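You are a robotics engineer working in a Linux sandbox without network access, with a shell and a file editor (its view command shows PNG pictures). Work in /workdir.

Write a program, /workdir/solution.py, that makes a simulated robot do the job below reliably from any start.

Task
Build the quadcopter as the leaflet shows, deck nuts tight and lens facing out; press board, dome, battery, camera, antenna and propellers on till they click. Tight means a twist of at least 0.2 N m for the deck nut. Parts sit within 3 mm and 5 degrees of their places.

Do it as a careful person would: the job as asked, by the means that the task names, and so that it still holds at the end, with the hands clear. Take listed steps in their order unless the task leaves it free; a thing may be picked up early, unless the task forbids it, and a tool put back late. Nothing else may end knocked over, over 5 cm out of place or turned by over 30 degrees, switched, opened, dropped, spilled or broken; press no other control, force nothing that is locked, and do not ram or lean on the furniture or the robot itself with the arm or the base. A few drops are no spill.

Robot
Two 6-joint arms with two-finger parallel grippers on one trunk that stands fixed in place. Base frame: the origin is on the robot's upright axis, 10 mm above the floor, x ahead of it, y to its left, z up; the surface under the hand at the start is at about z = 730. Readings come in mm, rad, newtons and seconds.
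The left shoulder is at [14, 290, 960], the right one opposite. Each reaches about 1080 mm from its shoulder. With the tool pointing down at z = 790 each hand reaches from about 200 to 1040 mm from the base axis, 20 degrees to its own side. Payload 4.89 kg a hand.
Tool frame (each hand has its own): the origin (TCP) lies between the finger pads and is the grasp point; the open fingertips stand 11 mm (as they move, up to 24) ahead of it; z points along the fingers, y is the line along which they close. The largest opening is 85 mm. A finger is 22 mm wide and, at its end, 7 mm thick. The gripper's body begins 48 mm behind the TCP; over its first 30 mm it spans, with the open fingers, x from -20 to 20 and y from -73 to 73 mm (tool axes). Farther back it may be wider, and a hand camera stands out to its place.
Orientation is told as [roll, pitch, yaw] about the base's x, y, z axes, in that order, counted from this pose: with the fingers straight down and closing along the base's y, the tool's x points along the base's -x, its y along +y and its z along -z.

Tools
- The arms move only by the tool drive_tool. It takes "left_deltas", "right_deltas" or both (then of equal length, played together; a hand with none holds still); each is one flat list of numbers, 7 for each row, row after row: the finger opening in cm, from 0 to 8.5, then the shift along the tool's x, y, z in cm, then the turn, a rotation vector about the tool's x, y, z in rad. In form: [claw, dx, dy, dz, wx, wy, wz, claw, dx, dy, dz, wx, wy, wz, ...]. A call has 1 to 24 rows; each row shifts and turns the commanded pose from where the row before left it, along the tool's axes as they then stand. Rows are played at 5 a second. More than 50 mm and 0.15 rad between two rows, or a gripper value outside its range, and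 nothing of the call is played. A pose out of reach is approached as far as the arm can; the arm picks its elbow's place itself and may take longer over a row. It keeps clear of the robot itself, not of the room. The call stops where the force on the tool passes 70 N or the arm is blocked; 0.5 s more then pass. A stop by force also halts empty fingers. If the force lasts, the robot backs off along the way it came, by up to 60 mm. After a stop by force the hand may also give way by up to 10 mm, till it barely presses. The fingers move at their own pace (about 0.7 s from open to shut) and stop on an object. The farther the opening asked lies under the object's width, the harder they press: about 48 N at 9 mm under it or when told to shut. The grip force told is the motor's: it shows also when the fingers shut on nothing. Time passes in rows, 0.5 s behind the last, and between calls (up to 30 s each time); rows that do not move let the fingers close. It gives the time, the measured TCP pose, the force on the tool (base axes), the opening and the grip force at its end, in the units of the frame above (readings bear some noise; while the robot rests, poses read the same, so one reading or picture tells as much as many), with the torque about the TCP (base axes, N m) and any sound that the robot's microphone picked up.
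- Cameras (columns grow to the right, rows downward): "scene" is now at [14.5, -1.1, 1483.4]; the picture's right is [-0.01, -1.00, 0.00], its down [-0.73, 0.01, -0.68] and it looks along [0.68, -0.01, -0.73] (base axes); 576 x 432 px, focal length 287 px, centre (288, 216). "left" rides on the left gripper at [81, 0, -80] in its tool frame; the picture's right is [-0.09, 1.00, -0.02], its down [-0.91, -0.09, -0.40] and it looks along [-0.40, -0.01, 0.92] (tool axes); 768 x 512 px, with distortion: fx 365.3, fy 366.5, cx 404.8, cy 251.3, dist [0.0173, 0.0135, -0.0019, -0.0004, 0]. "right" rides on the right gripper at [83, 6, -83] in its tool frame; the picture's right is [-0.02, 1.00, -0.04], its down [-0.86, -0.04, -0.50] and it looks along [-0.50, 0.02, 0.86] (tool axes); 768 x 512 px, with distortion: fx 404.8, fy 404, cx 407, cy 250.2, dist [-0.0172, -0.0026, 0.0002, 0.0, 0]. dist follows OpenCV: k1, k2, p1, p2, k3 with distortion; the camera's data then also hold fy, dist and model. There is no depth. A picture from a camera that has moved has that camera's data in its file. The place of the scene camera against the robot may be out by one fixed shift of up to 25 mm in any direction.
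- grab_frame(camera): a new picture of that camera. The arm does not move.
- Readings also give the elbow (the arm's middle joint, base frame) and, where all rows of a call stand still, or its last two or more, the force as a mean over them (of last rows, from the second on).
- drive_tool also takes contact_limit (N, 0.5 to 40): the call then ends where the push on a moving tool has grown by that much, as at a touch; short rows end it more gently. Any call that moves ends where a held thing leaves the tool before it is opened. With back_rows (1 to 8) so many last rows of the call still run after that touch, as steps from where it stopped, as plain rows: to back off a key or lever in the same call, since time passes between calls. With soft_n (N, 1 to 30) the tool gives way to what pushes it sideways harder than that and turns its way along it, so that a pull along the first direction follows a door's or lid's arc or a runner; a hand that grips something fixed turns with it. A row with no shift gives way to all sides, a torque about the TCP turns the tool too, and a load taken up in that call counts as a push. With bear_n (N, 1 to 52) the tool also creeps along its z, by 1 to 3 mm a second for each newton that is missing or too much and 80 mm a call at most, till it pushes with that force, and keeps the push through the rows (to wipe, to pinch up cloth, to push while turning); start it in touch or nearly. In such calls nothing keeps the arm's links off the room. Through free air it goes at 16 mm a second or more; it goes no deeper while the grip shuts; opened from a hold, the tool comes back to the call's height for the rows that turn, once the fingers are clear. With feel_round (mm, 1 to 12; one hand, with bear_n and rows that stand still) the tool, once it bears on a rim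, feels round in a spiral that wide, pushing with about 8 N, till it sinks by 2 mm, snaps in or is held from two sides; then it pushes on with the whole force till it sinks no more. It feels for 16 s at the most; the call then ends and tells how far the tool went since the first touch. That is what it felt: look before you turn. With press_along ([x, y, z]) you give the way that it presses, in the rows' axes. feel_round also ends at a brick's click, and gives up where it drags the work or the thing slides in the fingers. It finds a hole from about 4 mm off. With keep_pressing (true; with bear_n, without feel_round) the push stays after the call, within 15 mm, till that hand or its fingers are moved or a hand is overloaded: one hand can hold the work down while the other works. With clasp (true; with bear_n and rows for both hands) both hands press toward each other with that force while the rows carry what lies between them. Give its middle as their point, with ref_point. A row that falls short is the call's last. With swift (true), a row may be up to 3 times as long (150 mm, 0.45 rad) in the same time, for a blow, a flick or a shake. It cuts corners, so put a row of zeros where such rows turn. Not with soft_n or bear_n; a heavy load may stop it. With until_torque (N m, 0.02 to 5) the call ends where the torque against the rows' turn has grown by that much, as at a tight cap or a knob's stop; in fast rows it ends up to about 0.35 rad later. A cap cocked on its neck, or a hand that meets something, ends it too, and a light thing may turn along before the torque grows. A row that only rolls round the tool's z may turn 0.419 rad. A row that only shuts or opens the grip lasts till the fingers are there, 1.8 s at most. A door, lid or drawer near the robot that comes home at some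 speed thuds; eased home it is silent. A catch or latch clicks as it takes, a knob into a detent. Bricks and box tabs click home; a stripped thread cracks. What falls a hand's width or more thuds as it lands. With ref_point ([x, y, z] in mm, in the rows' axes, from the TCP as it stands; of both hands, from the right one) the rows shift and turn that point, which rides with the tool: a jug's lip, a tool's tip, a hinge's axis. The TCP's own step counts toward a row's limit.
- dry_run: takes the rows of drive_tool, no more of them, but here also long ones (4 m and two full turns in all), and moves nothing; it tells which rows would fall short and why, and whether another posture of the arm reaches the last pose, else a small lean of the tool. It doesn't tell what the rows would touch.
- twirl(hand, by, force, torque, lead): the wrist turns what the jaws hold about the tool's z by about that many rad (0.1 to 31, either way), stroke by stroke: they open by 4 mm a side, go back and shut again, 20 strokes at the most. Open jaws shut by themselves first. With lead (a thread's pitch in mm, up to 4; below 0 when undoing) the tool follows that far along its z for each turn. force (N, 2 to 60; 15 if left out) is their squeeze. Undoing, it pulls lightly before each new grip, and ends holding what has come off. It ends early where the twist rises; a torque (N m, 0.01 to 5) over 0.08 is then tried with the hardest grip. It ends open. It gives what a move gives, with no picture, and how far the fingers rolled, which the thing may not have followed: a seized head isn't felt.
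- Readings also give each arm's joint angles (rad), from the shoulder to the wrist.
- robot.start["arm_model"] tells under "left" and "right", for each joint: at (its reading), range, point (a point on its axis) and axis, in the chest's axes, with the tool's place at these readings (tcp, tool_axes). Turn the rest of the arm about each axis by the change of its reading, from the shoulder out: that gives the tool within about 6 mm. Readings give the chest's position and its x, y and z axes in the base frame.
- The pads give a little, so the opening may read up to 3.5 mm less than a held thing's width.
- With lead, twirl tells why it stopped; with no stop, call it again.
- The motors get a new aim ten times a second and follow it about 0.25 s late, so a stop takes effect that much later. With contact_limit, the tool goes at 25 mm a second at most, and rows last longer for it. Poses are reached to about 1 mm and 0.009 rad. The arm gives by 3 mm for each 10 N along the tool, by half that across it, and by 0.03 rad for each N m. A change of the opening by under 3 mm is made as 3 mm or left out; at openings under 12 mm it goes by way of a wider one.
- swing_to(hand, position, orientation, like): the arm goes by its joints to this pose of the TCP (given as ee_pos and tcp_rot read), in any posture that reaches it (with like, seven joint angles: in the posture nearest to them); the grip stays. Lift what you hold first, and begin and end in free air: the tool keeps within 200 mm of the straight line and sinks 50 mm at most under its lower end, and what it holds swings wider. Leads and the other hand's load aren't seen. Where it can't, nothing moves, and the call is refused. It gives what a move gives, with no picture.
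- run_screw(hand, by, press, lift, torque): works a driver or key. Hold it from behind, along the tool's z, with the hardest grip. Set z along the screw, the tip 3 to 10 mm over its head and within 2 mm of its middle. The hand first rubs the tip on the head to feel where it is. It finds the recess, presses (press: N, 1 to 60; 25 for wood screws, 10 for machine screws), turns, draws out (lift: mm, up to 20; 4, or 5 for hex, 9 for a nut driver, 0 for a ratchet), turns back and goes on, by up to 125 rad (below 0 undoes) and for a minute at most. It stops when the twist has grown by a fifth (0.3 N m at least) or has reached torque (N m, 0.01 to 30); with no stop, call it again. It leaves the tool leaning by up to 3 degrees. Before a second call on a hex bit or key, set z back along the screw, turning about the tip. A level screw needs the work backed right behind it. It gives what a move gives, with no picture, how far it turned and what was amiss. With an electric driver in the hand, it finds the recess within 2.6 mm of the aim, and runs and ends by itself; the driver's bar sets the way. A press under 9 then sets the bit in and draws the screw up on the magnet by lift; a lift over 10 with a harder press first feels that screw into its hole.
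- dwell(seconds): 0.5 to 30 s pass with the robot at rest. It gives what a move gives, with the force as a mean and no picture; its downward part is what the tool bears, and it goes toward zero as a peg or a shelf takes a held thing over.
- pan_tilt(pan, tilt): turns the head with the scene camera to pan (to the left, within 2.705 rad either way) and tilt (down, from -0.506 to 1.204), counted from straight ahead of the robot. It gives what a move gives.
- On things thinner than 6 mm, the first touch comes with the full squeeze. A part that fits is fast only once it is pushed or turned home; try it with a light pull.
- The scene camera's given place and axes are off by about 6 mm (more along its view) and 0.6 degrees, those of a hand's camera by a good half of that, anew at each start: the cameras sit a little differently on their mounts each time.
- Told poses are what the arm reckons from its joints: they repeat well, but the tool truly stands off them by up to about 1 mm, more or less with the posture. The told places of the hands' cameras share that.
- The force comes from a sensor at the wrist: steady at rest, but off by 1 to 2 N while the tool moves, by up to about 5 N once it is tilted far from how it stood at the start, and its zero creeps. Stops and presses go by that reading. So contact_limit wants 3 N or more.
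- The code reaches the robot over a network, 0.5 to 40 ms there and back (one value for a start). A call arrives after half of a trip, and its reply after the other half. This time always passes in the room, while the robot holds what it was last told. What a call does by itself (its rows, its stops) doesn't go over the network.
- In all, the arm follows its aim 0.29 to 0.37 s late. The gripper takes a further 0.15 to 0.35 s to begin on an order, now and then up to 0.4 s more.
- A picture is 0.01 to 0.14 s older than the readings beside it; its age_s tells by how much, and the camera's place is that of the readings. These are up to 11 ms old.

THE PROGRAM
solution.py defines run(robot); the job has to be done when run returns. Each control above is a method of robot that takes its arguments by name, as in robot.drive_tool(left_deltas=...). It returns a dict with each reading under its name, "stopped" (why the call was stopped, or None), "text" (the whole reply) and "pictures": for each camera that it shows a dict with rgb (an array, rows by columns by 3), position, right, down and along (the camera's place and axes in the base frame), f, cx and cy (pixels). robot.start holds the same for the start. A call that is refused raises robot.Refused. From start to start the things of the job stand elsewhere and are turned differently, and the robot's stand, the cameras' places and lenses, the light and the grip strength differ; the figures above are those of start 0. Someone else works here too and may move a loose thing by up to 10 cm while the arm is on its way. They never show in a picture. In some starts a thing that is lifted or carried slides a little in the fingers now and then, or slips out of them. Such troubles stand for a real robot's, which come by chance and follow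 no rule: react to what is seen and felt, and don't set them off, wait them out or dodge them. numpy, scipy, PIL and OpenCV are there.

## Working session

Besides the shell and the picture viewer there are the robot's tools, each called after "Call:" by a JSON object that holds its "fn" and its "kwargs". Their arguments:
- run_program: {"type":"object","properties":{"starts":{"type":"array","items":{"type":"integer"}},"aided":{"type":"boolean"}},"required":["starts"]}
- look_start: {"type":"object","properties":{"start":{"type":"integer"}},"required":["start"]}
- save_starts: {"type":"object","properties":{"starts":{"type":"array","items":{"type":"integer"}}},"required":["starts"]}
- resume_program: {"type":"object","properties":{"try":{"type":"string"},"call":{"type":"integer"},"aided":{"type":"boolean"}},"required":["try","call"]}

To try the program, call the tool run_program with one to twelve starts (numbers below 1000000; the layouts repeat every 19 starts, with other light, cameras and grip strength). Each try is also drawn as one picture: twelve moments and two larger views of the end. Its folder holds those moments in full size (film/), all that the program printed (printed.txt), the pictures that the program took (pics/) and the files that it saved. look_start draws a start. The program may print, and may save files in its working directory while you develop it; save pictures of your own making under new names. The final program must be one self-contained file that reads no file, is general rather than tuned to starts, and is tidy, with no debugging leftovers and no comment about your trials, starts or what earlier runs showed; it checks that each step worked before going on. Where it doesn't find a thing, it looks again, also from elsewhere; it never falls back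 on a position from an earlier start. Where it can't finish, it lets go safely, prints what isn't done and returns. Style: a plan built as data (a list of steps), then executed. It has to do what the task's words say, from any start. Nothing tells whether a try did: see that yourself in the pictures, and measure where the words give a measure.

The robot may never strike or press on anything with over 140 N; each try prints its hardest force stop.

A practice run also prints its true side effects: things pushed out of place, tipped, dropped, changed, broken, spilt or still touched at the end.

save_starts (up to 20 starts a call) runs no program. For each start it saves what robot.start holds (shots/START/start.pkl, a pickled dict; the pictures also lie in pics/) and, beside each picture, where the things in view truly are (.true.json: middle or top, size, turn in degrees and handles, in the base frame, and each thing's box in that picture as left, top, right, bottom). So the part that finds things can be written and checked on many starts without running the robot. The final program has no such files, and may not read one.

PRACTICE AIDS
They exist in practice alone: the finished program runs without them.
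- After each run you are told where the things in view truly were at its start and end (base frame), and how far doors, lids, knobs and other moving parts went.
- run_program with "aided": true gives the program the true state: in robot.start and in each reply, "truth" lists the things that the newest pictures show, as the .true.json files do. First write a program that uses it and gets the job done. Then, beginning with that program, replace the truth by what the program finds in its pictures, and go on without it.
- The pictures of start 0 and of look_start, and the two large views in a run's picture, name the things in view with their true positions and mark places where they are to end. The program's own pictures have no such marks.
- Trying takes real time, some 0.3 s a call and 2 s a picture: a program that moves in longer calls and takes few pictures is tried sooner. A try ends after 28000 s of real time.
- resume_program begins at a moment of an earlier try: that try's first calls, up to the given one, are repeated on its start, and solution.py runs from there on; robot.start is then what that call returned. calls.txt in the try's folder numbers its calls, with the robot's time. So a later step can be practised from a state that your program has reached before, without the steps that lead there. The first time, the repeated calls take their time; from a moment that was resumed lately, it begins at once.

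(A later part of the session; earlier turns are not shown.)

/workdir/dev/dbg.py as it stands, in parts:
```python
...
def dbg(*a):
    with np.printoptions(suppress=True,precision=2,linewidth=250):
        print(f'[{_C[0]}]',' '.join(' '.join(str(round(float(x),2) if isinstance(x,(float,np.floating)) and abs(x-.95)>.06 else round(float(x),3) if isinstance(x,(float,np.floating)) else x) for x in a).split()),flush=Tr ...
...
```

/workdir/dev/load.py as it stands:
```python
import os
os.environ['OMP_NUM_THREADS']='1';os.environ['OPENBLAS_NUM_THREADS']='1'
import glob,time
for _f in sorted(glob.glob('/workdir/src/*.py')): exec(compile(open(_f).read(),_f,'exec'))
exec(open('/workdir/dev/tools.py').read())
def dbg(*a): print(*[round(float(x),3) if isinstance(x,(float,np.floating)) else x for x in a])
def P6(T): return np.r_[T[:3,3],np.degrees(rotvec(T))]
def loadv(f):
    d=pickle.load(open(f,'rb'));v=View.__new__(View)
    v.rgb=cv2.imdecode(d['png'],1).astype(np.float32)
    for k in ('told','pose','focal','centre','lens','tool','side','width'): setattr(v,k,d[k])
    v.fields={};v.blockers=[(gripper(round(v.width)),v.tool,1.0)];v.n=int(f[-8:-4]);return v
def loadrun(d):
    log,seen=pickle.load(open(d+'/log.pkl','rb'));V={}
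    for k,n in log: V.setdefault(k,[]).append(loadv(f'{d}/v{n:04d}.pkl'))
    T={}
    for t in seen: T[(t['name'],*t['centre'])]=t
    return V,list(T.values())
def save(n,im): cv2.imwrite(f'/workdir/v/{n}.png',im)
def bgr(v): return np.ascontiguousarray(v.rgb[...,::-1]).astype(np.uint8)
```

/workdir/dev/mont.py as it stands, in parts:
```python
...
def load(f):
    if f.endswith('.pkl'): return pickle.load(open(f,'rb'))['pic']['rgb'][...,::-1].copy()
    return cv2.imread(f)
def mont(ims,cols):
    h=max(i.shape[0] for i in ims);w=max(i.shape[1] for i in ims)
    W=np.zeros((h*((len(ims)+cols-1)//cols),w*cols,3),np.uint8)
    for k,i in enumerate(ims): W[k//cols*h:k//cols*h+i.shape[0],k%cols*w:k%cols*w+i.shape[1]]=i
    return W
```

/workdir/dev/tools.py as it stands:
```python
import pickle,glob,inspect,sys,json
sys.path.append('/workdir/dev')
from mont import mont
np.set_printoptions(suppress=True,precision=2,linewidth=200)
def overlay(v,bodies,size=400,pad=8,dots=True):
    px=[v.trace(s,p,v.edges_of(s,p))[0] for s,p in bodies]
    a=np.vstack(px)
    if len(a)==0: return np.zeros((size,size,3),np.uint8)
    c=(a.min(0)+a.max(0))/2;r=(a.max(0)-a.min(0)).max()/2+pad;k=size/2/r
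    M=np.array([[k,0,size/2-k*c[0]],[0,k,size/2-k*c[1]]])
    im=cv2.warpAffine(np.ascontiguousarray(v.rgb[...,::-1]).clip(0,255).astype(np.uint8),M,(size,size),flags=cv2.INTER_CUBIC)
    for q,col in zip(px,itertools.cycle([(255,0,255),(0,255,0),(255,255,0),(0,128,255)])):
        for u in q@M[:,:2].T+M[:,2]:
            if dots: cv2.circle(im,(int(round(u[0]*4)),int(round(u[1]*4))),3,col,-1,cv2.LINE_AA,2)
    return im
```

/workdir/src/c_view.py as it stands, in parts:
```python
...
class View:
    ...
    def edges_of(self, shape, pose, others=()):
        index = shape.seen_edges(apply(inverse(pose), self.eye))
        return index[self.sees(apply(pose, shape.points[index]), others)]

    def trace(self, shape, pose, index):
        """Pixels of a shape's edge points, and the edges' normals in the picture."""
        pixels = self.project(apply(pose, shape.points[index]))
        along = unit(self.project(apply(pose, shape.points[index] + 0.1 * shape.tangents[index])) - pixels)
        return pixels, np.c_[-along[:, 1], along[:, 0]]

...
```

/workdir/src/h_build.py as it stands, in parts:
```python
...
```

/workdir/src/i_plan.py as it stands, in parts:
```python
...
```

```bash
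            dbg("calibrated", hand.side, P6(hand.correction), P6(pose), scale, score)  #DBG
            if score < 0.25:
                raise Setback("the pictures of the frame do not agree")
            fits.append((pose[2, 3], scale))
            for view in survey:
                view.pose = view.told @ hand.correction
        self.table = Table(*np.mean(fits, axis=0))
        self.frame = Part(FRAME, self.table.shapes[FRAME], levelled(pose, self.table.z))
        self.take_stock(views)

    def take_stock(self, views):
        """Find the loose parts and the other things in pictures of the whole table."""
        sheets = [Sheet(view, self.table.z) for view in views]
        self.table.parts = [self.frame]
        self.table.outline(sheets)
        self.table.spot(self.loose, sheets)
        self.table.outline(sheets)
        self.table.chart(sheets)
        dbg_table(self)  #DBG

    def survey(self):
        """Look the whole table over again."""
        views = [view for hand in self.hands for view in self.look_over(hand)]
        near = in_sight(views, self.frame.shape, self.frame.pose, 0.6)[:3]
        if not (self.table.follow(self.frame, near) or self.table.follow(self.frame, near, 120, np.pi)):
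            raise Setback("the frame is not to be seen")
        self.take_stock(views)

    def parts_of(self, kind):
        for _ in range(2):
            parts = [part for part in self.table.parts if part.kind is kind]
            if parts:
                return parts
            self.survey()
        raise Setback(f"no {kind.name} is to be seen")

    # Choosing a hand and a grip

    def grips(self, part):
        """Tool poses in the part's axes, each with its width, from the likeliest one on."""
        scale = self.table.scale
        return [(shift(x * scale, 0, z * scale + fingertip(width * scale)) @ turn(z=np.radians(angle + flip)) @ DOWN, width * scale)
                for x, z, width, angle in part.kind.grips for flip in (0, 180)]

    def side_grips(self, part, lean):
        """Grips for a part on its side, with the tool leaning from the vertical toward the part's top."""
        pinch = apply(part.pose, self.table.scale * np.array([0, 0, 24]))
        toward = turn(z=np.arctan2(part.pose[1, 2], part.pose[0, 2]))
        tip = shift(*pinch[:2], self.table.z + 1.2) @ toward @ turn(y=lean) @ shift(-11 * (lean > 0), 0, fingertip(0))
        return [(inverse(part.pose) @ tip @ turn(z=flip) @ DOWN, 12.6 * self.table.scale) for flip in (0, np.pi)]

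    def strain(self, hand, pose, opening, part):
        """How awkward it is to hold a part with the tool at a pose, and which other parts the hand would touch there."""
        joints, points = hand.chain.solve(pose), apply(pose, hand.outline(opening))
        if joints is None or hand.chain.solve(shift(z=CARRY + 20) @ pose) is None or points[:, 2].min() < self.table.z + 0.2:
            return np.inf, []
        wrist = np.vstack([joint + lathe([(45, -55), (60, 0)], sides=8) for joint in hand.chain.forward(joints)[1][3:5]])
        if wrist[:, 2].min() < self.table.z + CARRY:
            return np.inf, []
        cost, blockers = 0.02 * joints[-1] ** 2 + 2 * max(0.0, 1 - self.table.room(np.vstack([points, wrist])).min() / 12) ** 2, []
        points = points[points[:, 2] < self.table.z + CARRY]
        for other in self.table.around(pose[:3, 3], part):
            gaps = other.shape.distance(apply(inverse(other.pose), points))
            cost += (np.maximum(0, 1 - gaps / 6) ** 2).sum() / 20
            if gaps.min() < (0.3 if other is self.frame else 1.5):
                blockers.append(other)
        return cost + 10 * len(blockers) + 100 * (self.frame in blockers), blockers

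    def ways(self, part, grips, goals):
        """The ways to bring a part to one of the goal poses."""
        known = {}

        def strain(hand, pose, width):
            key = hand, tuple(pose.round(3).flat)
            if key not in known:
                known[key] = self.strain(hand, pose, width + MARGIN, part)
            return known[key]

        for hand, (rank, (grip, width)) in itertools.product(self.hands, enumerate(grips)):
            first, blockers = strain(hand, part.pose @ grip, width)
            first += 0.3 * (apart(hand.pose, hand.parking)[0] < 20) + 0.2 * (rank // 2) * (part.kind.folds in (1, 2))
            first += sum(3 * (distance < 8 and angle < 0.4) for distance, angle in (apart(snag, part.pose @ grip) for snag in self.snags))
            for goal in goals if first < np.inf else ():
                second, more = strain(hand, goal @ grip, width)
                if second < np.inf:
                    yield Way(first + second, hand, part, grip, width, goal, blockers + more)

    def free_spots(self, part, place):
        """Places off the site where there is room to put a part down, from the handiest one on."""
        taken = (self.site | ~self.table.mat | (self.table.clutter < 8) | (self.table.wall < 50)).astype(np.uint8)
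        for other in self.table.parts:
            if other is not part or not part.rests:
                paint(taken, apply(other.pose, other.shape.corners))
        lack = np.maximum(0, part.shape.radius + 28 - distances(taken > 0))
        cost = norm(GRID - place[:2]) + 0.7 * norm(GRID - [580, np.clip(place[1], -300, 300)]) + 15 * lack + 1e4 * (lack > 18)
        for _ in range(8):
            spot = GRID.reshape(-1, 2)[cost.argmin()]
            if cost.min() < 1e4:
                yield spot
            cost[norm(GRID - spot) < 60] = np.inf

    def poses_at(self, kind, spot, rest):
        middle = apply(rest, self.table.shapes[kind].middle)
        return [self.table.rested(kind, shift(*spot) @ turn(z=k * np.pi / 4) @ shift(*-middle) @ rest) for k in range(8)]

    # Taking and putting down

    def pick(self, way):
        """Take a part, and see how it sits in the hand."""
        hand, part = way.hand, way.part
        dbg("pick", part.kind.name, hand.side, way.cost, P6(part.pose), "grip", P6(way.grip @ DOWN))  #DBG
        self.travel(hand, self.over(hand, part.pose @ way.grip), way.width + MARGIN)
        views = []
        for standoff in (apply(part.pose, part.shape.corners)[:, 2].max() - self.table.z + 4, 0):
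            views.append(hand.look())
            if not self.table.follow(part, views):
                raise Setback(f"the {part.kind.name} is not where it was")
            if hand.feel(shift(z=min(standoff, 36)) @ part.pose @ way.grip) > 2.2:
                self.snags.append(part.pose @ way.grip)
                raise Setback(f"the fingers met something on their way to the {part.kind.name}")
        hand.grip(0)
        view = hand.look()
        if abs(hand.width + 1.3 - way.width) > 2.8 or not self.table.follow(part, [view], 2):
            self.snags.append(part.pose @ way.grip)
            hand.grip(way.width + MARGIN)
            raise Setback(f"the {part.kind.name} is not well between the fingers")
        self.table.parts.remove(part)
        hand.held, hand.held_width = replace(part, pose=inverse(view.tool) @ part.pose), hand.width
        dbg("in hand", P6(way.grip @ hand.held.pose))  #DBG
        hand.rise(20)
        self.check_hold(hand)

    def check_hold(self, hand):
        if hand.width < 0.5 * hand.held_width:
            name, hand.held = hand.held.kind.name, None
            raise Setback(f"the {name} has slipped out of the fingers")

    def regard(self, hand):
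        """Take a picture and update from it how the part sits in the hand; give the view, with that part as a blocker."""
        self.check_hold(hand)
        view, part = hand.look(), hand.held
        pose, pads = view.tool @ part.pose, view.tool @ turn(x=np.pi / 2)
        found = refine([view], [(part.shape, pose)], (1, 0.001, 1, 1e-5, 1e-5, 1e-5), axes=pads)
        score = edge_score([view], part.shape, found) / part.kind.crisp
        dbg("regard", score, P6(inverse(view.tool) @ found @ inverse(part.pose)))  #DBG
        if score < FAIR or apart(pose, found)[0] > 0.5:
            found = align([view], part.shape, pose, 8, 0.8, 0.25, axes=pads)
            found = refine([view], [(part.shape, found)], (3, 3, 0.3, 0.002, 0.002, 0.1), axes=pads)
            score = edge_score([view], part.shape, found) / part.kind.crisp
            dbg("SLID", score, P6(inverse(view.tool) @ found @ inverse(part.pose)))  #DBG
        if score < FAIR:
            raise Setback(f"the {part.kind.name} has shifted in the fingers")
        part.pose = inverse(view.tool) @ found
        view.blockers.append((part.shape, found, 1.0))
        return view

    def let_go(self, hand):
        """Open the fingers and draw them back; give the part as it then lies."""
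        part, hand.held = replace(hand.held, pose=hand.pose @ hand.held.pose), None
        hand.grip(hand.held_width + MARGIN)
        hand.rise(40)
        return part

    def put_down(self, hand, goal):
        self.travel(hand, self.over(hand, goal @ inverse(hand.held.pose)))
        self.regard(hand)
        tool = goal @ inverse(hand.held.pose)
        if hand.feel(shift(z=4) @ tool) > 2 or hand.feel(shift(z=-4) @ tool, 8) > 7:
            raise Setback(f"something is in the way of the {hand.held.kind.name}")
        part = self.let_go(hand)
        self.table.parts.append(part)
        if part.kind is FRAME:
            self.frame = part
        if not self.table.follow(part, [hand.look()]):
            raise Setback(f"the {part.kind.name} has not stayed where it was put")
        return part

    def move(self, way, depth=0):
        """Carry out a way, or else clear the first part that is in it. True if the part has been moved."""
        for blocker in way.blockers:
            if blocker is not self.frame and depth < 3:
                self.set_aside(blocker, depth + 1)
                return False
        self.pick(way)
        self.put_down(way.hand, way.goal)
        return True

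    def way_aside(self, part, grips, rest, suits=lambda goal: True):
        """The best way to a free spot, or None."""
        ways = []
        for spot in self.free_spots(part, part.middle):
            ways += self.ways(part, grips, list(filter(suits, self.poses_at(part.kind, spot, rest))))
            if any(way.cost < 1.5 or way.blockers for way in ways):
                break
        return cheapest(ways)

    def set_aside(self, part, depth=0):
        """Put a part on a free spot. One on its side is stood up, or else laid where there is room to do that."""
        def leaning(lying):
            return [grip for lean in (0.8, 0.95, 0.65) for grip in self.side_grips(lying, lean)]

        def suits(goal):
            lying = replace(part, pose=goal)
            return any(self.strain(hand, goal @ grip, width + MARGIN, part)[0] < 0.5 for hand in self.hands for grip, width in leaning(lying))

        if tilt(part.pose) < 1:
            way = self.way_aside(part, self.grips(part), min(part.kind.rests, key=tilt))
        else:
            way = self.way_aside(part, leaning(part), min(part.kind.rests, key=tilt))
            if way is None or way.cost > 1.5:
                way = self.way_aside(part, self.side_grips(part, 0), shift(*-part.pose[:3, 3]) @ part.pose, suits) or way
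        if way is None:
            raise Setback(f"there is no way to move the {part.kind.name}")
        self.move(way, depth)

    def recover(self):
        """After a setback: put down what is held, get the hands clear and look the table over."""
        for hand in self.hands:
            hand.take(hand.robot.dwell(seconds=0.5))
            hand.resync()
            if hand.held and hand.width < 0.5 * hand.held_width:
                hand.held = None
            if not hand.held and hand.opening < hand.width - 2:
                hand.grip(hand.width + MARGIN)
            hand.rise(max(0.0, self.over(hand, hand.aim)[2, 3] - hand.aim[2, 3]))
            if hand.held:
                self.unload(hand)
        if self.frame:
            self.survey()

    def unload(self, hand):
        """Lower what the hand holds on to a free spot till it touches, and let go."""
        middle = apply(hand.pose, hand.held.middle)
        for spot in self.free_spots(hand.held, middle):
            pose = shift(*spot - middle[:2]) @ hand.pose
            if hand.chain.solve(pose) is not None and hand.chain.solve(shift(z=-CARRY) @ pose) is not None:
                self.travel(hand, pose)
                break
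        hand.feel(shift(z=-CARRY - 20) @ hand.aim, 15)
        self.let_go(hand)


def cheapest(ways):
    return min(ways, key=lambda way: way.cost, default=None)
EOF
cat > src/h_build.py <<'EOF'


# ----------------------------------------------------------------------------
# Building
# ----------------------------------------------------------------------------

SITE_REACH = 780.0  # how far the frame may be from either arm's upright axis


@dataclass(frozen=True, eq=False)
class Seat:
    """Where a part goes on its host, which is another seat's part or else the frame."""
    kind: Kind
    pose: np.ndarray
    lead: float  # at this height above its seat the part meets its pegs or rim
    play: float  # at this height it is safely on them
    host: "Seat" = None


def footprint(pose):
    """Convex outlines that cover the finished quadcopter and the fingers that work on it."""
    return [apply(pose, oblong(118, 52, at=(-9, 0))), *(apply(pose @ turn(z=sign * np.pi / 4), oblong(145, 34)) for sign in SIGNS)]


def painted(outlines):
    layer = np.zeros(GRID.shape[:2], np.uint8)
    for outline in outlines:
        paint(layer, outline)
    return layer > 0


class Builder(Handler):
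    """The steps of the plan."""

    def __init__(self, robot):
        super().__init__(robot)
        self.fitted = {}  # for each seat, its part's pose in the frame's axes
        self.fast = set()  # the seats whose parts have clicked or are tight

    def choose_site(self):
        """A pose for the frame with room round it, within reach of both hands and with few parts to be moved."""
        table, places = self.table, GRID[::5, ::5].reshape(-1, 2)
        places = places[(np.abs(places[:, 1]) < 300) & (places[:, 0] > 420) & (places[:, 0] < 800)]
        poses = [self.frame.pose] + [shift(*place, table.z) @ turn(z=heading(self.frame.pose) + angle)
                                     for angle in np.radians(np.arange(-90, 91, 15)) for place in places]
        origin = shift(600)
        points = apply(inverse(origin), np.dstack([GRID, GRID[..., :1] * 0])[::4, ::4][painted(footprint(origin))[::4, ::4]])
        spots = cells(np.array([apply(pose, points) for pose in poses]))
        centres = np.array([pose[:2, 3] for pose in poses])
        cost = np.maximum(0, 6 - sample(table.clutter, spots).min(1)) + np.maximum(0, sample(distances(table.mat), spots).max(1) - 5)
        cost += 0.2 * np.maximum(0, 170 - sample(table.wall, cells(centres))) + 0.004 * norm(centres - [620, 0])
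        cost += sum(np.maximum(0, norm(centres - hand.chain.points[0, :2]) - SITE_REACH) for hand in self.hands)
        cost += [0.7 * (distance > 0) + 0.004 * distance + 0.3 * angle for distance, angle in (apart(self.frame.pose, pose) for pose in poses)]
        for part in table.parts:
            if part is not self.frame:
                cost += sample(distances(painted([apply(part.pose, part.shape.corners)])), spots).min(1) < 6
        dbg("site", cost.min(), cost[0], P6(poses[cost.argmin()]), "frame", P6(self.frame.pose))  #DBG
        return poses[cost.argmin()]

    def clear_site(self, site):
        """Move the loose parts off a site. True if one of them leaned on something, which may be another part."""
        self.site = painted(footprint(site))
        for _ in range(20):
            parts = [part for part in self.table.parts
                     if part is not self.frame and (painted([apply(part.pose, part.shape.corners)]) & self.site).any()]
            if not parts:
                return False
            self.set_aside(parts[0])
            if parts[0].kind is PLATE and not parts[0].rests:
                return True
        raise Setback("the site does not get clear")

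    def set_out(self, _):
        """Make room, and put the frame where both hands can work on it."""
        site = self.choose_site()
        if self.clear_site(site):
            self.survey()
            site = self.choose_site()
            self.clear_site(site)
        for _ in range(4):
            distance, angle = apart(site, self.frame.pose)
            if distance < 4 and angle < 0.04:
                return
            way = cheapest(self.ways(self.frame, self.grips(self.frame), [site]))
            if way is None:
                break
            self.move(way)
        raise Setback("the frame does not get to its site")

    def place_of(self, seat):
        """The pose that a seat's part is to have."""
        host = self.frame.pose @ self.fitted.get(seat.host, np.eye(4))
        return host @ shift(*(self.table.scale - 1) * seat.pose[:3, 3]) @ seat.pose

    def bodies(self, *but):
        """The frame (seat None) and the fitted parts, but for some, as blockers."""
        return [(self.table.shapes[seat.kind if seat else FRAME], self.frame.pose @ pose, -0.1)
                for seat, pose in {None: np.eye(4), **self.fitted}.items() if seat not in but]

    def record(self, seat, pose):
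        """Make a part one with the frame."""
        if seat not in self.fitted:
            self.loose.remove(seat.kind)
        self.fitted[seat] = inverse(self.frame.pose) @ pose
        members = [(FRAME, np.eye(4))] + [(seat.kind, pose) for seat, pose in self.fitted.items()]
        self.frame.shape = Shape(*([apply(pose, self.table.scale * corners) for kind, pose in members for corners in kind.solids[group]]
                                   for group in range(3)), pitch=2.5)

    def sight(self, view, seat):
        """Find the quadcopter in a picture and then, more exactly, the seat's host. Gives the pose for the seat's part."""
        if not (self.table.follow(self.frame, [view]) or self.table.follow(self.frame, [view], 20, 0.4)):
            raise Setback("the quadcopter is not where it was")
        host = self.frame.pose @ self.fitted.get(seat.host, np.eye(4))
        shape = self.table.shapes[seat.host.kind if seat.host else FRAME]
        found = refine([view], [(shape, host)], RESTING, (5, 3, 2, 1.5) if seat.host else (2, 1.5), self.bodies(seat.host))
        dbg("host", P6(inverse(host) @ found), edge_score([view], shape, found, self.bodies(seat.host)))  #DBG
        place = found @ inverse(host) @ self.place_of(seat)
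        if seat.host:
            self.fitted[seat.host] = inverse(self.frame.pose) @ found
        return place

    def fetch(self, seat):
        """Take a part for a seat, after setting it straight or clearing the way if need be."""
        folds = seat.kind.folds or 12
        for _ in range(8):
            goals = [self.place_of(seat) @ turn(z=2 * np.pi * k / folds) for k in range(folds)]
            parts = self.parts_of(seat.kind)
            ways = [way for part in parts if part.rests and tilt(part.pose) < 1 for way in self.ways(part, self.grips(part), goals)]
            for way in ways:
                way.cost += 0.004 * norm((way.goal @ way.grip @ way.hand.mount)[:2, 3] - self.frame.pose[:2, 3])
            way = cheapest(ways)
            if way is None or self.frame in way.blockers:
                self.set_aside(parts[0])
            elif way.blockers:
                self.set_aside(way.blockers[0])
            else:
                self.pick(way)
                return way
        raise Setback(f"there is no way to bring the {seat.kind.name} to its seat")

    def home_in(self, hand, goal):
        """Bring the held part's origin over the goal's. The arm moves in steps of a millimetre, so the rest is made by leaning."""
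        tool = goal @ inverse(hand.held.pose)
        hand.line(tool, 40, rest=1)
        for _ in range(3):
            miss = (goal - hand.pose @ hand.held.pose)[:3, 3] * [1, 1, 0]
            dbg("home", miss)  #DBG
            if norm(miss) < 0.2:
                break
            lever = (goal - tool)[2, 3] * UP
            lean = rotvec(hand.pose @ inverse(tool)) * [1, 1, 0] + np.cross(lever, miss) / (lever @ lever)
            if norm(lean) > 0.035:
                hand.line(shift(*miss) @ hand.aim, rest=1)
            else:
                hand.line(shift(*hand.pose[:2, 3], hand.aim[2, 3]) @ turn(*lean * min(1, 0.025 / norm(lean))) @ shift(*-tool[:3, 3]) @ tool, rest=1)
        hand.line(shift(*(hand.pose - hand.aim)[:2, 3]) @ hand.aim)

    def enter(self, seat):
        """Fetch a part and lower it on to its pegs or into its rim. Gives the hand, which still holds it."""
        way = self.fetch(seat)
        hand, spin, scale = way.hand, inverse(self.place_of(seat)) @ way.goal, self.table.scale
        dbg_mark(self, "held", way)  #DBG
        self.travel(hand, self.over(hand, way.goal @ inverse(hand.held.pose)))
        for standoff in (12, 2):
            goal = self.sight(self.regard(hand), seat) @ spin
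            if hand.feel(shift(z=seat.lead * scale + standoff) @ goal @ inverse(hand.held.pose)) > 2:
                raise Setback(f"something is in the way of the {seat.kind.name}")
        hand.heard = ""
        for offset in [(0, 0, 0), (0, 0, 0), *ring(0.6, sides=6), *ring(1.2, sides=10)]:
            self.home_in(hand, shift(*offset[:2], seat.lead * scale + 1.5) @ goal)
            hand.feel(shift(z=-seat.lead * scale - 4) @ hand.aim, 8)
            gap = (hand.pose @ hand.held.pose - goal)[2, 3]
            dbg("TAP", seat.kind.name, np.array(offset[:2]), P6(inverse(goal) @ hand.pose @ hand.held.pose))  #DBG
            if gap > seat.play * scale:
                hand.drive([], rest=4, bear_n=7)
                gap = (hand.pose @ hand.held.pose - goal)[2, 3]
                dbg("BEAR", P6(inverse(goal) @ hand.pose @ hand.held.pose))  #DBG
            if gap < seat.play * scale:
                return hand
            hand.line(shift(z=seat.lead * scale + 2 - gap) @ hand.pose, 40, rest=1)
            goal = self.sight(self.regard(hand), seat) @ spin
        raise Setback(f"the {seat.kind.name} does not go on to its seat")

    def inspect(self, view, seat, pose):
        """See where a part has come to sit on the quadcopter, and record that."""
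        shape = self.table.shapes[seat.kind]
        spin = turn(z=heading(inverse(self.place_of(seat)) @ pose))
        self.record(seat, self.place_of(seat) @ spin)
        place = self.sight(view, seat) @ spin
        found = refine([view], [(shape, place)], (0.05, 0.05, 2, 0.003, 0.003, 0.05), (5, 3, 2, 1.5), self.bodies(seat))
        score = edge_score([view], shape, found, self.bodies(seat)) / seat.kind.crisp
        dbg("INSPECT", seat.kind.name, score, P6(inverse(place) @ found), np.degrees(heading(spin)))  #DBG

    def lay(self, seat):
        """Put a part on its seat."""
        hand = self.enter(seat)
        if "snap" in hand.heard:
            self.fast.add(seat)
        hand.line(hand.pose)
        part = self.let_go(hand)
        self.inspect(hand.look(), seat, part.pose)

    def press(self, seat):
        """Press a part home with the shut fingertips."""
        if seat in self.fast:
            return
        top = shift(z=self.table.shapes[seat.kind].corners[:, 2].max() + fingertip(0))
        options = [(hand, top @ turn(z=k * np.pi / 6) @ DOWN) for hand in self.hands for k in range(12)]
        hand, grip = min(options, key=lambda option: self.strain(option[0], self.place_of(seat) @ shift(z=3) @ option[1], 0, None)[0]
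                         + 0.2 * apart(option[0].pose, self.place_of(seat) @ option[1])[1] + 0.002 * apart(option[0].pose, self.place_of(seat))[0])
        self.travel(hand, self.over(hand, self.place_of(seat) @ grip), 0)
        hand.grip(0)
        tool = self.sight(hand.look(), seat) @ grip
        hand.heard = ""
        if hand.feel(shift(z=-2) @ tool, 15) > seat.lead + 2:
            raise Setback(f"the {seat.kind.name} stands too high to be pressed")
        for force in (15, 30, 42, 52):
            hand.drive([], rest=6, bear_n=force)
            dbg("PRESS", force, P6(inverse(tool) @ hand.pose), hand.heard)  #DBG
            if "snap" in hand.heard:
                break
        hand.line(shift(z=35) @ tool, 60, rest=1)
        self.inspect(hand.look(), seat, self.frame.pose @ self.fitted[seat])
        if "snap" not in hand.heard:
            dbg("NOSNAP")  #DBG
        self.fast.add(seat)

    def screw(self, seat):
        """Run a nut down its stud."""
        hand = self.enter(seat)
        hand.drive([], rest=4, bear_n=4)
        for _ in range(4):
            hand.take(hand.robot.twirl(hand=hand.side, by=31, force=20, torque=0.3, lead=0.8))
            dbg(hand.reply["text"][:600])  #DBG
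            hand.resync()
            if hand.reply["stopped"]:
                break
        part = self.let_go(hand)
        self.inspect(hand.look(), seat, part.pose)
EOF
cat > src/i_plan.py <<'EOF'


# ----------------------------------------------------------------------------
# The plan
# ----------------------------------------------------------------------------

TRIES = 6


@dataclass(frozen=True)
class Step:
    text: str
    action: callable
    seat: Seat = None


def make_plan():
    """The steps in the leaflet's order. The frame's x points to its camera bay."""
    motors = ((YELLOW_ARM, YELLOW_PROPELLER, 45), (RED_ARM, RED_PROPELLER, 135), (YELLOW_ARM, YELLOW_PROPELLER, -135), (RED_ARM, RED_PROPELLER, -45))
    arms = [Seat(kind, turn(z=np.radians(angle)) @ shift(HOLES_RADIUS, 0, FRAME_TOP), 7.5, 2.5) for kind, _, angle in motors]
    plate = Seat(PLATE, shift(z=ARM_TOP), 10.5, 2.5)
    nuts = [Seat(NUT, shift(sign * STUD_X, 0, DECK_TOP), 5.5, 7) for sign in SIGNS]
    clicking = [Seat(BOARD, shift(z=BOSS_TOP - ARM_TOP), 6, 4, plate), Seat(DOME, shift(z=DECK_TOP - ARM_TOP), 4.5, 3, plate),
                Seat(BATTERY, shift(BATTERY_X, 0, FRAME_TOP) @ turn(z=np.pi / 2), 4.8, 3.3), Seat(CAMERA, shift(CAMERA_X, 0, FRAME_TOP), 4.8, 3.3),
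                Seat(ANTENNA, shift(ANTENNA_X, 0, FRAME_TOP) @ turn(z=np.pi / 2), 8, 5)]
    clicking += [Seat(kind, shift(MOTOR_RADIUS - HOLES_RADIUS, 0, MOTOR_TOP - FRAME_TOP), 7.8, 5, arm) for (_, kind, _), arm in zip(motors, arms)]
    plan = [Step("find the parts", lambda builder, _: builder.get_bearings()), Step("set out the frame", Builder.set_out)]
    plan += [Step(f"lay a {seat.kind.name} on the frame", Builder.lay, seat) for seat in (*arms, plate)]
    for seat in nuts:
        plan += [Step("screw a deck nut on", Builder.screw, seat)]
    for seat in clicking:
        plan += [Step(f"set the {seat.kind.name} on its seat", Builder.lay, seat), Step(f"press the {seat.kind.name} home", Builder.press, seat)]
    return plan


def carry_out(builder, step, refused):
    """Try a step, and after each setback put things in order and try again. True once it has worked."""
    for attempt in range(TRIES):
        try:
            if attempt:
                builder.recover()
            step.action(builder, step.seat)
            return True
        except (Setback, refused) as setback:
            print(f"{step.text}: {setback}")
            dbg("SETBACK", step.text, setback)  #DBG
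            dbg_setback()  #DBG
    return False


def run(robot):
    builder, plan = Builder(robot), make_plan()
    for index, step in enumerate(plan):
        if dbg_step(builder, plan, index): continue  #DBG
        if not carry_out(builder, step, robot.Refused):
            print("Not done:", "; ".join(step.text for step in plan[index:]))
            break
    for hand in builder.hands:
        builder.travel(hand, hand.parking)
EOF
cat > dev/dbg.py <<'EOF'
import pickle as _pk, time as _tm, zlib as _zl, base64 as _b64, traceback as _tb
_C=[0];CANDS=[];_SB=[0]
_LOG=open('log.txt','w')
def dbg(*a):
    with np.printoptions(suppress=True,precision=2,linewidth=250):
        print(f'[{_C[0]}]',' '.join(' '.join(str(round(float(x),2) if isinstance(x,(float,np.floating)) and abs(x-.95)>.06 else round(float(x),3) if isinstance(x,(float,np.floating)) else x) for x in a).split()),flush=True,file=_LOG)
def dbg_reply(h,r):
    _C[0]+=1
    ex={k:v for k,v in r.items() if k in ('heard','fingers rolled','strokes') or (k not in h.robot.start and 'allow' not in k and 'mean force' not in k and k!='truth' and not k.startswith('stopped in'))}
    dbg('.',h.side[0],r['clock'],h.reading('ee_pos'),'F',h.force,'Tz',h.reading('torque')[2],'w',h.width,r[h.side+'_grasp_force'],(r['stopped'] or '').split(': ',1)[-1][:90],ex or '')
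def dbg_view(h,v):
    _C[0]+=1;v.n=_C[0]
    _pk.dump(dict(png=cv2.imencode('.png',v.rgb.astype(np.uint8))[1],told=v.told,pose=v.pose,focal=v.focal,centre=v.centre,lens=v.lens,tool=v.tool,width=h.width,side=h.side,state=_light()),open(f'v{_C[0]:04d}.pkl','wb'))
def P6(T): return np.r_[T[:3,3],np.degrees(rotvec(T))]
def dbg_table(b):
    tb=b.table
    im=np.zeros(GRID.shape[:2]+(3,),np.uint8);im[tb.mat]=90;im[b.site]=140;im[tb.wall<0]=(0,0,120);im[tb.clutter<0]=(0,160,255);im[tb.boxes<0]=(255,0,160)
    for p in tb.parts:
        for s in p.shape.solids: paint(im,apply(p.pose,s),(0,255,0))
    cv2.imwrite(f'map{_C[0]:04d}.png',im)
    dbg('STOCK',len(tb.parts)-1,'of',len(b.loose),[(p.kind.name,round(p.score,2),p.rests) for p in tb.parts if p.score<SURE or not p.rests])
_B=[None,None]
def _part(p): return p and (p.kind.name,p.pose,p.rests,p.score)
def _light():
    b,plan=_B
    if b is None: return None
    idx=lambda s:[st.seat for st in plan].index(s)
    return dict(z=b.table.z,scale=b.table.scale,parts=[_part(p) for p in b.table.parts],fitted=[(_sid(s,plan),p) for s,p in b.fitted.items()],fast=[_sid(s,plan) for s in b.fast],held=[_part(h.held) for h in b.hands])
def _seats(plan): return list(dict.fromkeys(st.seat for st in plan if st.seat))
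def _sid(s,plan): return _seats(plan).index(s)
def _full(b,tag):
    tb=b.table
    d=dict(_light(),tag=tag,call=_C[0],start={k:v for k,v in b.hands[0].robot.start.items() if k not in('truth',)},maps=[np.packbits(m) for m in (tb.mat,tb.wall<0,tb.clutter<0,tb.boxes<0,b.site)],
      hands=[{k:({a:c for a,c in v.items() if a not in('pictures','truth')} if k=='reply' else v) for k,v in vars(h).items() if k not in('robot','chain','held','parking')} for h in b.hands])
    d['start']['pictures']={k:dict(v,rgb=np.zeros((2,2,3),np.uint8)) for k,v in d['start']['pictures'].items()}
    open(f'state{_C[0]:04d}.z','wb').write(_zl.compress(_pk.dumps(d)))
def restore(b,plan,d):
    K={k.name:k for k in (FRAME,*LOOSE)};tb=b.table=Table(d['z'],d['scale']);S=_seats(plan)
    mk=lambda p:p and Part(K[p[0]],tb.shapes[K[p[0]]],*p[1:])
    tb.parts=[mk(p) for p in d['parts']];b.frame=([p for p in tb.parts if p.kind is FRAME]+[None])[0]
    for i,p in d['fitted']: b.record(S[i],b.frame.pose@p)
    b.fast={S[i] for i in d['fast']}
    for h,p in zip(b.hands,d['held']): h.held=mk(p)
    if 'maps' in d:
        m=[np.unpackbits(x)[:tb.mat.size].reshape(tb.mat.shape)>0 for x in d['maps']]
        tb.mat,b.site=m[0],m[4];tb.wall,tb.clutter,tb.boxes=map(distances,m[1:4])
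        for h,v in zip(b.hands,d['hands']): vars(h).update(v)
def dbg_mark(b,tag,*a): _full(b,tag);dbg('MARK',tag)
class Quit(Exception): pass
def dbg_setback():
    _SB[0]+=1
    if _SB[0]>=OPT.get('setbacks',99): raise Quit
def dbg_step(b,plan,i):
    _B[:]=b,plan
    if RESUME and i==0:
        restore(b,plan,RESUME);_C[0]=RESUME['call']
        if 'experiment' in globals(): experiment(b,plan);raise Quit
    if RESUME and i<OPT.get('first',RESUME['tag']) or i in OPT.get('skip',()): return True
    _full(b,i);dbg('=====',i,plan[i].text,'cpu',_tm.process_time())
    if i>=OPT.get('until',99): raise Quit
_run=run
def run(robot):
    global RESUME
    if RESUME:
        RESUME=_pk.loads(_zl.decompress(_b64.b64decode(RESUME)));real=robot
        class R:
            start=RESUME['start']
            def __getattr__(s,k): return getattr(real,k)
        robot=R()
    try: _run(robot)
    except Quit: pass
    dbg('END')
EOF
cat > dev/build.py <<'EOF'
"""build.py [final] [state=path] [exp=file] [until=N] [setbacks=N] [skip=..] [first=N]"""
import sys,glob,base64
a=dict(x.split('=',1) if '=' in x else (x,1) for x in sys.argv[1:])
s=''.join(open(f).read() for f in sorted(glob.glob('/workdir/src/*.py')))
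if 'final' in a: s=''.join(l for l in s.splitlines(True) if '#DBG' not in l)
else:
    st=a.pop('state',None);ex=a.pop('exp',None)
    s+=f"\nOPT={ {k:eval(v) for k,v in a.items()} }\nRESUME={base64.b64encode(open(st,'rb').read()) if st else None!r}\n"+open('/workdir/dev/dbg.py').read()+(open(ex).read() if ex else '')
compile(s,'solution.py','exec');open('/workdir/solution.py','w').write(s);print(len(s.splitlines()),'lines')
EOF
python dev/build.py until=7 setbacks=2
```

```text
1748 lines
```

Call:
{"fn": "run_program", "kwargs": {"starts": [20]}}

```text
start 20: the program ran to its end; ended at 437 s after 297 calls; force stops 0; side effects: qc arm0 is still touched; picture: runs/013_start20/film.png
truly, at the start (base frame, mm): quadcopter frame middle [655.0, -160.0, 757.0], turned -99.0 degrees; red motor arm middle [655.0, 181.0, 759.0], turned 169.0 degrees; yellow motor arm middle [848.0, 114.0, 759.0], turned 97.0 degrees; red motor arm middle [527.0, -203.0, 759.0], turned -92.0 degrees; yellow motor arm middle [662.0, 84.0, 759.0], turned -84.0 degrees; deck plate middle [539.0, -61.0, 749.0], turned -160.0 degrees; deck nut middle [505.0, -626.0, 748.0], turned -174.0 degrees; deck nut middle [656.0, -18.0, 748.0], turned -118.0 degrees; flight board middle [724.0, -240.0, 747.0], turned 24.0 degrees; clear dome middle [500.0, -472.0, 758.0], turned -176.0 degrees; flight battery middle [430.0, -501.0, 752.0], turned 5.0 degrees; flight camera middle [529.0, -565.0, 752.0], turned -14.0 degrees; stub antenna middle [849.0, -156.0, 748.0], turned 77.0 degrees; red propeller middle [771.0, -300.0, 750.0], turned -5.0 degrees; yellow propeller middle [681.0, -562.0, 750.0], turned -7.0 degrees; red propeller middle [719.0, -476.0, 750.0], turned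 -123.0 degrees
truly, at the end (base frame, mm): quadcopter frame middle [601.0, -131.0, 757.0], turned -99.0 degrees; red motor arm middle [632.0, -185.0, 770.0], turned -54.0 degrees; yellow motor arm middle [848.0, 114.0, 759.0], turned 97.0 degrees; red motor arm middle [470.0, -376.0, 759.0], turned 179.0 degrees; yellow motor arm middle [534.0, -170.0, 764.0], turned -144.0 degrees; deck plate middle [663.0, -352.0, 749.0], turned 90.0 degrees; clear dome middle [500.0, -472.0, 758.0], turned -176.0 degrees; yellow propeller middle [681.0, -562.0, 750.0], turned -7.0 degrees; red propeller middle [719.0, -476.0, 750.0], turned -123.0 degrees; yellow propeller middle [553.0, -301.0, 750.0], turned -176.0 degrees; deck trestle middle [773.0, 29.0, 747.0], turned -113.0 degrees; arm rest bar middle [566.0, 77.0, 748.0], turned -72.0 degrees; leaflet middle [1021.0, -100.0, 872.0], turned 76.0 degrees; leaflet middle [900.0, -516.0, 872.0], turned -102.0 degrees
set out the frame: something is in the way of the red arm
lay a red arm on the frame: the red arm does not go on to its seat
```

```bash
cd /workdir; grep -v "^\[[0-9]*\] \. " runs/013_start20/log.txt | cut -c1-150 | head -120
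```

```text
[0] ===== 0 find the parts cpu 0.75
[26] frame fit 0.53
[36] calibrated left [-0.46 -2.62 3.16 0.26 -0.32 0.38] [ 644.68 -158.42 741.5 -0. -0. 170.99] 0.992 0.41
[47] calibrated right [ 0.41 0.61 1.75 -0.15 0. 0.03] [ 644.75 -158.44 740.92 -0. -0. 171.07] 0.99 0.41
[47] STOCK 16 of 16 [('board', 0.77, True)]
[47] ===== 1 set out the frame cpu 44.55
[47] site 3.63 48.52 [ 590. -130. 741.21 0. 0. 171.07] frame [ 644.75 -158.44 741.21 0. 0. 171.07]
[47] pick deck plate right 0.91 [539.34 -60.97 741.21 -0. -0. 109.84] grip [ 0. 0. 20.39 0. 0. 0. ]
[49] follow deck plate 1.19 [ 0.27 0.14 -0. 0. -0. -0. ] True
[51] follow deck plate 1.17 [ 0.07 0.2 -0. 0. 0. -0.01] True
[54] follow deck plate 1.15 [-0.04 0.89 -0. 0. 0. 0.13] True
[54] in hand [ 0.21 0.08 -0.12 0.04 -0.29 0.09]
[57] regard 1.23 [ 0.01 -0.01 0. -0. 0. -0. ]
[62] follow deck plate 1.37 [ 0.12 0.3 -0.08 0.18 0.18 -0.01] True
[62] pick red arm right 0.03 [ 527.57 -166.02 743.57 -7.11 -6.92 -91.38] grip [ 47.56 0. 24.59 0. 0. 180. ]
[64] follow red arm 1.29 [-0.16 0.25 0.02 -0.02 -0. -0.1 ] True
[66] follow red arm 1.23 [-0.26 -0.06 0.04 0. -0. 0.01] True
[69] follow red arm 1.17 [ 0.04 0.43 -0.01 -0.02 -0. -0.16] True
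[69] in hand [-0.53 -0.07 -1.05 -0.3 -0.31 -0.07]
[72] regard 1.14 [-0.02 -0.03 0. 0. 0. -0. ]
[73] SETBACK set out the frame something is in the way of the red arm
[102] follow frame 0.961 [ 0.17 0.21 -0. -0. -0. 0.03] True
[102] STOCK 16 of 16 []
[102] site 1.48 46.25 [ 590. -130. 741.21 0. 0. 171.1 ] frame [ 644.55 -158.63 741.21 0. -0. 171.1 ]
[102] pick frame left 0.01 [ 644.55 -158.63 741.21 0. -0. 171.1 ] grip [ -7.93 0. 19.24 0. 0. 180. ]
[104] follow frame 1.22 [-0.52 -0.04 0. 0. 0. -0.11] True
[106] follow frame 1.12 [-0.18 -0.04 0. 0. 0. -0.03] True
[109] follow frame 0.81 [ 0.63 -0.71 -0. -0. -0. -0.18] True
[109] in hand [ 0.1 -0.14 -1.39 0.05 -0.11 -0.08]
[112] regard 0.918 [ 0.18 -0.06 -0. -0. 0. 0. ]
[117] follow frame 1.009 [ 0.1 0.17 0.06 0.24 -0. -0.07] True
[117] ===== 2 lay a yellow arm on the frame cpu 88.77
[117] pick yellow arm left 0.1 [659.02 120.94 743.57 -6.56 -7.22 -84.35] grip [47.56 0. 24.59 0. 0. 0. ]
[119] follow yellow arm 1.28 [ 0.58 -0.36 -0.09 -0. -0. -0.02] True
[121] follow yellow arm 1.2 [ 0.14 -0.06 -0.02 -0. -0. -0.01] True
[124] follow yellow arm 0.944 [-0.09 0.7 0.01 -0.04 0. -0.28] True
[124] in hand [-0.25 0.11 0.71 0.17 0.17 -0.11]
[125] MARK held
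[127] regard 0.979 [ 0.1 0.01 -0. -0. 0. 0. ]
[127] follow frame 1.34 [-0.14 -0.28 -0. -0. -0. -0.02] True
[127] host [ 0. -0. 0. -0. -0. -0.] 0.56
[129] regard 0.979 [-0.04 0. -0. 0. -0. -0. ]
[129] follow frame 1.29 [ 0.08 0.34 0. 0. -0. -0.08] True
[129] host [ 0.03 0.02 0. -0. -0. -0.02] 0.54
[131] home [ 0.06 -0.16 0. ]
[133] TAP yellow arm [0 0] [-0.11 0.25 -0.1 -0.01 -0.24 0.06]
[137] follow frame 1.41 [-0.41 -0.24 -0. -0. 0. 0.07] True
[137] host [ 0.12 -0.01 0. -0. -0. -0.05] 0.56
[137] INSPECT yellow arm 1.12 [-0.03 0.11 -0.06 -0.07 -0.02 -0. ] 0.04
[137] ===== 3 lay a red arm on the frame cpu 90.45
[137] pick red arm right 0.6 [691.51 173.81 743.57 13.08 -1.31 168.1 ] grip [47.56 0. 24.59 0. 0. 0. ]
[140] follow red arm 1.09 [ 0.22 0.05 -0.03 -0. -0. -0.02] True
[142] follow red arm 1.03 [-0.02 -0.03 0. 0. 0. 0. ] True
[145] follow red arm 0.87 [ 0.31 0.42 -0.05 -0.02 -0. -0.1 ] True
[145] in hand [ 0.15 0.07 -0.14 0.04 0.17 -0.01]
[146] MARK held
[149] regard 0.81 [ 0.02 -0.02 -0. 0. -0. -0. ]
[149] follow frame 1.36 [ 0.53 -0.07 -0. 0. 0. 0.16] True
[149] host [ 0.13 -0.04 -0. -0. -0. -0.04] 0.62
[151] regard 0.85 [-0.01 -0.01 -0. 0. -0. -0. ]
[151] follow frame 1.49 [-0.1 0.02 0. -0. -0. -0.01] True
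[151] host [ 0.04 -0.06 -0. -0. -0. -0.05] 0.64
[153] home [-0.17 -0.71 0. ]
[154] home [-0.03 -0.31 0. ]
[155] home [-0.13 -0.41 0. ]
[158] TAP red arm [0 0] [-1.08 1.08 7.44 -1.28 -0.75 0.13]
[159] BEAR [-0.45 1.33 7.53 -1.28 -0.63 0.13]
[161] regard 0.62 [-0.3 0.02 -0. -0. 0. -0. ]
[161] follow frame 1.47 [-0. 0.07 -0. 0. -0. 0. ] True
[161] host [ 0.04 -0.05 -0. -0. -0. -0.03] 0.62
[162] home [-1.12 -0.33 -0. ]
[163] home [ 0.68 0.27 -0. ]
[164] home [ 0.68 0.27 -0. ]
[167] TAP red arm [0 0] [ 0.81 1.66 8.16 0.27 -0.23 0.13]
[168] BEAR [ 0.9 1.94 7.72 0.16 -0.52 0.07]
[170] regard 0.66 [-0.42 0. 0. -0. 0. -0. ]
[170] follow frame 1.45 [-0.17 0.07 0. -0. 0. -0.02] True
[170] host [ 0.03 -0.03 -0. -0. -0. -0.02] 0.61
[171] home [ 0.77 -0.03 -0. ]
[172] home [ 0.24 -0. 0. ]
[173] home [ 0.24 -0. 0. ]
[176] TAP red arm [0.6 0. ] [ 0.19 0.43 7.24 1.3 -0.64 -0.43]
[177] BEAR [ 0.71 0.65 6.81 1.35 -0.92 -0.42]
[179] regard 0.65 [-0.02 0. 0. -0. 0. -0. ]
[179] follow frame 1.44 [ 0.13 -0.09 -0. -0. -0. 0.04] True
[179] host [ 0.04 -0.09 -0. -0. -0. -0.07] 0.6
[180] home [-0.11 0.31 -0. ]
[181] home [-0.07 0.14 -0. ]
[183] TAP red arm [0.3 0.52] [-0.11 0.66 9.15 -0.08 0.74 0.14]
[184] BEAR [-0.04 1.27 8.17 -0.07 0.4 0.09]
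[186] regard 0.71 [ 0.11 0.01 -0. 0. 0. -0. ]
[186] follow frame 1.49 [-0.08 0.28 0. -0. 0. -0.06] True
[186] host [ 0.04 -0.01 -0. -0. -0. -0.01] 0.62
[187] home [ 0.3 -0.42 0. ]
[188] home [-0.36 -1.09 0. ]
[189] home [0.44 0.91 0. ]
[192] TAP red arm [-0.3 0.52] [ 0.54 -0.57 7.23 1.01 -0.52 0.03]
[193] BEAR [ 0.58 -0.55 6.95 1.13 -0.75 -0.03]
[195] regard 0.69 [ 0. -0. -0. 0. 0. -0.]
[195] follow frame 1.41 [ 0.25 -0.45 0. -0. 0. 0.13] True
[195] host [ 0.01 -0.12 0. -0. 0. -0.12] 0.61
[196] home [ 0.27 -1.01 -0. ]
[197] home [0.57 0.09 0. ]
[198] home [-0.36 0.28 -0. ]
[201] TAP red arm [-0.6 0. ] [ 0.01 -0.18 8.86 0.79 0.74 -0.11]
[202] BEAR [ 0.19 -0.12 8.32 0.84 0.46 -0.05]
[204] regard 0.69 [ 0.09 -0. -0. -0. 0. -0. ]
[204] follow frame 1.4 [ 0.15 0.19 -0. 0. -0. -0.06] True
[204] host [ 0.04 -0.12 -0. -0. -0. -0.11] 0.58
[205] home [-0.35 -0.46 -0. ]
[206] home [-0.01 0.1 0. ]
[208] TAP red arm [-0.3 -0.52] [ 0.46 -0.58 7.75 -1.45 -0. -0. ]
[209] BEAR [ 0.73 -0.25 7.27 -1.28 -0.35 -0.12]
[211] regard 0.69 [ 0.01 0.01 -0. 0. 0. -0. ]
[211] follow frame 1.43 [-0.06 -0.08 -0. 0. -0. 0.01] True
[211] host [ 0.04 -0.11 -0. -0. -0. -0.11] 0.6
[212] home [-0.07 -0.05 -0. ]
[214] TAP red arm [ 0.3 -0.52] [ 0.38 0.15 8.41 -0.19 0.57 0.1 ]
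[215] BEAR [ 0.56 0.33 7.98 -0.07 0.28 0.04]
[217] regard 0.71 [ 0.06 -0.01 0. -0. 0. -0. ]
```

```bash
cd /workdir && cat > dev/lg <<'EOF'
#!/bin/bash
# lg run from to
awk -F'[][]' -v a=$2 -v b=$3 '$2>=a && $2<=b' /workdir/runs/$1*/log.txt | cut -c1-${4:-170}
EOF
chmod +x dev/lg; dev/lg 013 70 75; dev/lg 013 150 164 | grep -v -E "follow|host|regard"
cat >> dev/load.py <<'EOF'
_src=open('/workdir/dev/dbg.py').read()
exec(_src[_src.index('def _seats'):_src.index('def _full')]+_src[_src.index('def restore'):_src.index('def dbg_mark')])
CANDS=[]
def rdir(r): return glob.glob(f'/workdir/runs/{r}*')[0]
class _R: start=pickle.load(open('/workdir/shots/0/start.pkl','rb'))
def at(r,n):
    """view n of run r and the builder's belief at the next picture"""
    d=rdir(r);v=loadv(f'{d}/v{n:04d}.pkl');return v,belief(f'{d}/v{n:04d}.pkl')
def belief(f):
    b=Builder(_R);b.plan=make_plan();restore(b,b.plan,pickle.load(open(f,'rb'))['state']);b.S=_seats(b.plan);return b
def full(r,n):
    import zlib
    d=pickle.loads(zlib.decompress(open(f'{rdir(r)}/state{n:04d}.z','rb').read()))
    class R: start=d['start']
    b=Builder(R);b.plan=make_plan();restore(b,b.plan,d);b.S=_seats(b.plan);return b
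def shown(v,b,k=1):
    im=cv2.resize(bgr(v),None,fx=k,fy=k,interpolation=cv2.INTER_CUBIC)
    B=[(p.shape,p.pose,(0,255,0)) for p in b.table.parts]+[(h.held.shape,v.tool@h.held.pose,(255,0,255)) for h in b.hands if h.held]
    for s,p,c in B:
        for u in v.trace(s,p,v.edges_of(s,p,[(a,q,0) for a,q,_ in B if q is not p]))[0]: cv2.circle(im,tuple(int(x) for x in ((u+.5)*k-.5)*4),2,c,-1,cv2.LINE_AA,2)
    return im
EOF
cat > dev/see.py <<'EOF'
"""see.py run n [n...] [z=zoom] [raw] [c=x,y]"""
exec(open('/workdir/dev/load.py').read())
A=sys.argv[2:];k=float(([a[2:] for a in A if a.startswith('z=')]+[1])[0]);c=eval(([a[2:] for a in A if a.startswith('c=')]+['407,290'])[0]);ims=[]
for n in [int(a) for a in A if a.isdigit()]:
    v,b=at(sys.argv[1],n);im=cv2.resize(bgr(v),None,fx=k,fy=k,interpolation=cv2.INTER_CUBIC) if 'raw' in A else shown(v,b,k)
    if k>1: x,y=int(c[0]*k),int(c[1]*k);im=im[max(0,y-256):y+256,max(0,x-256):x+256]
    ims.append(im)
save('m1',mont(ims,min(len(ims),3 if k>1 else 2)))
EOF
python dev/see.py 013 129 151 161 z=2
```

```text
[70] . r 144.7 [ 526.4 -209.4 796.4] F [ 0. 0. -1.3] Tz -0.01 w 15.7 60.7
[71] . r 148.4 [ 460. -373.9 847.7] F [ 0.2 0.2 -0.5] Tz 0.0 w 15.7 61.0
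[72] regard 1.14 [-0.02 -0.03 0. 0. 0. -0. ]
[73] . r 151.6 [ 459.5 -373.8 784.4] F [ 0.1 0.3 -0.1] Tz 0.01 w 0.0 47.3 the held thing left the tool; the commanded pose is now the measured one
[73] SETBACK set out the frame something is in the way of the red arm
[74] . r 152.6 [ 459.3 -373.8 784.4] F [0.2 0.3 0.3] Tz 0.01 w 0.0 47.2
[75] . r 154.2 [ 459. -373.8 838.1] F [-0.3 0. 0. ] Tz -0.01 w 0.0 47.7
[150] . r 289.2 [ 636.2 -191.7 799. ] F [-0.1 0.4 -0.2] Tz 0.02 w 15.7 60.7
[152] . r 290.9 [ 636.5 -191.6 789.8] F [ 0.3 0. -0.7] Tz 0.02 w 15.7 60.9
[153] . r 291.9 [ 636.5 -191.6 788.7] F [ 0.4 0. -0.7] Tz 0.02 w 15.7 60.6
[153] home [-0.17 -0.71 0. ]
[154] . r 292.9 [ 636.5 -191.4 788.5] F [ 0.2 -0.1 -0.4] Tz 0.02 w 15.7 60.5
[154] home [-0.03 -0.31 0. ]
[155] . r 294.0 [ 636.6 -191.3 788.6] F [ 0.2 0. -0.4] Tz 0.03 w 15.7 60.6
[155] home [-0.13 -0.41 0. ]
[156] . r 295.0 [ 636.6 -191.3 788.6] F [ 0.4 -0.1 -0.2] Tz 0.02 w 15.7 61.0
[157] . r 295.9 [ 636.8 -190.3 788.5] F [ 0.7 0.1 -0.7] Tz 0.01 w 15.7 60.8
[158] . r 297.0 [ 636.7 -190.2 788. ] F [ 0.4 -0.2 -0.4] Tz 0.01 w 15.7 60.7 the force on the tool changed by as much as was asked; the commanded pose now lies on the
[158] TAP red arm [0 0] [-1.08 1.08 7.44 -1.28 -0.75 0.13]
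[159] . r 298.6 [ 637.3 -190.6 788. ] F [ 0. -0.8 6.7] Tz 0.05 w 15.7 60.9
[159] BEAR [-0.45 1.33 7.53 -1.28 -0.63 0.13]
[160] . r 299.6 [ 636.1 -191.1 789.4] F [ 0.1 0.4 -0.8] Tz 0.0 w 15.7 60.9
[162] . r 300.9 [ 637. -191.8 789.2] F [-0.1 0.3 -0.5] Tz 0.02 w 15.7 60.8
[162] home [-1.12 -0.33 -0. ]
[163] . r 302.0 [ 635.2 -192.4 789.1] F [ 0. 0.2 -0.9] Tz 0.0 w 15.7 61.4
[163] home [ 0.68 0.27 -0. ]
[164] . r 303.0 [ 635.2 -192.4 789.1] F [ 0.1 0.1 -0.9] Tz 0.0 w 15.7 60.6
[164] home [ 0.68 0.27 -0. ]
```

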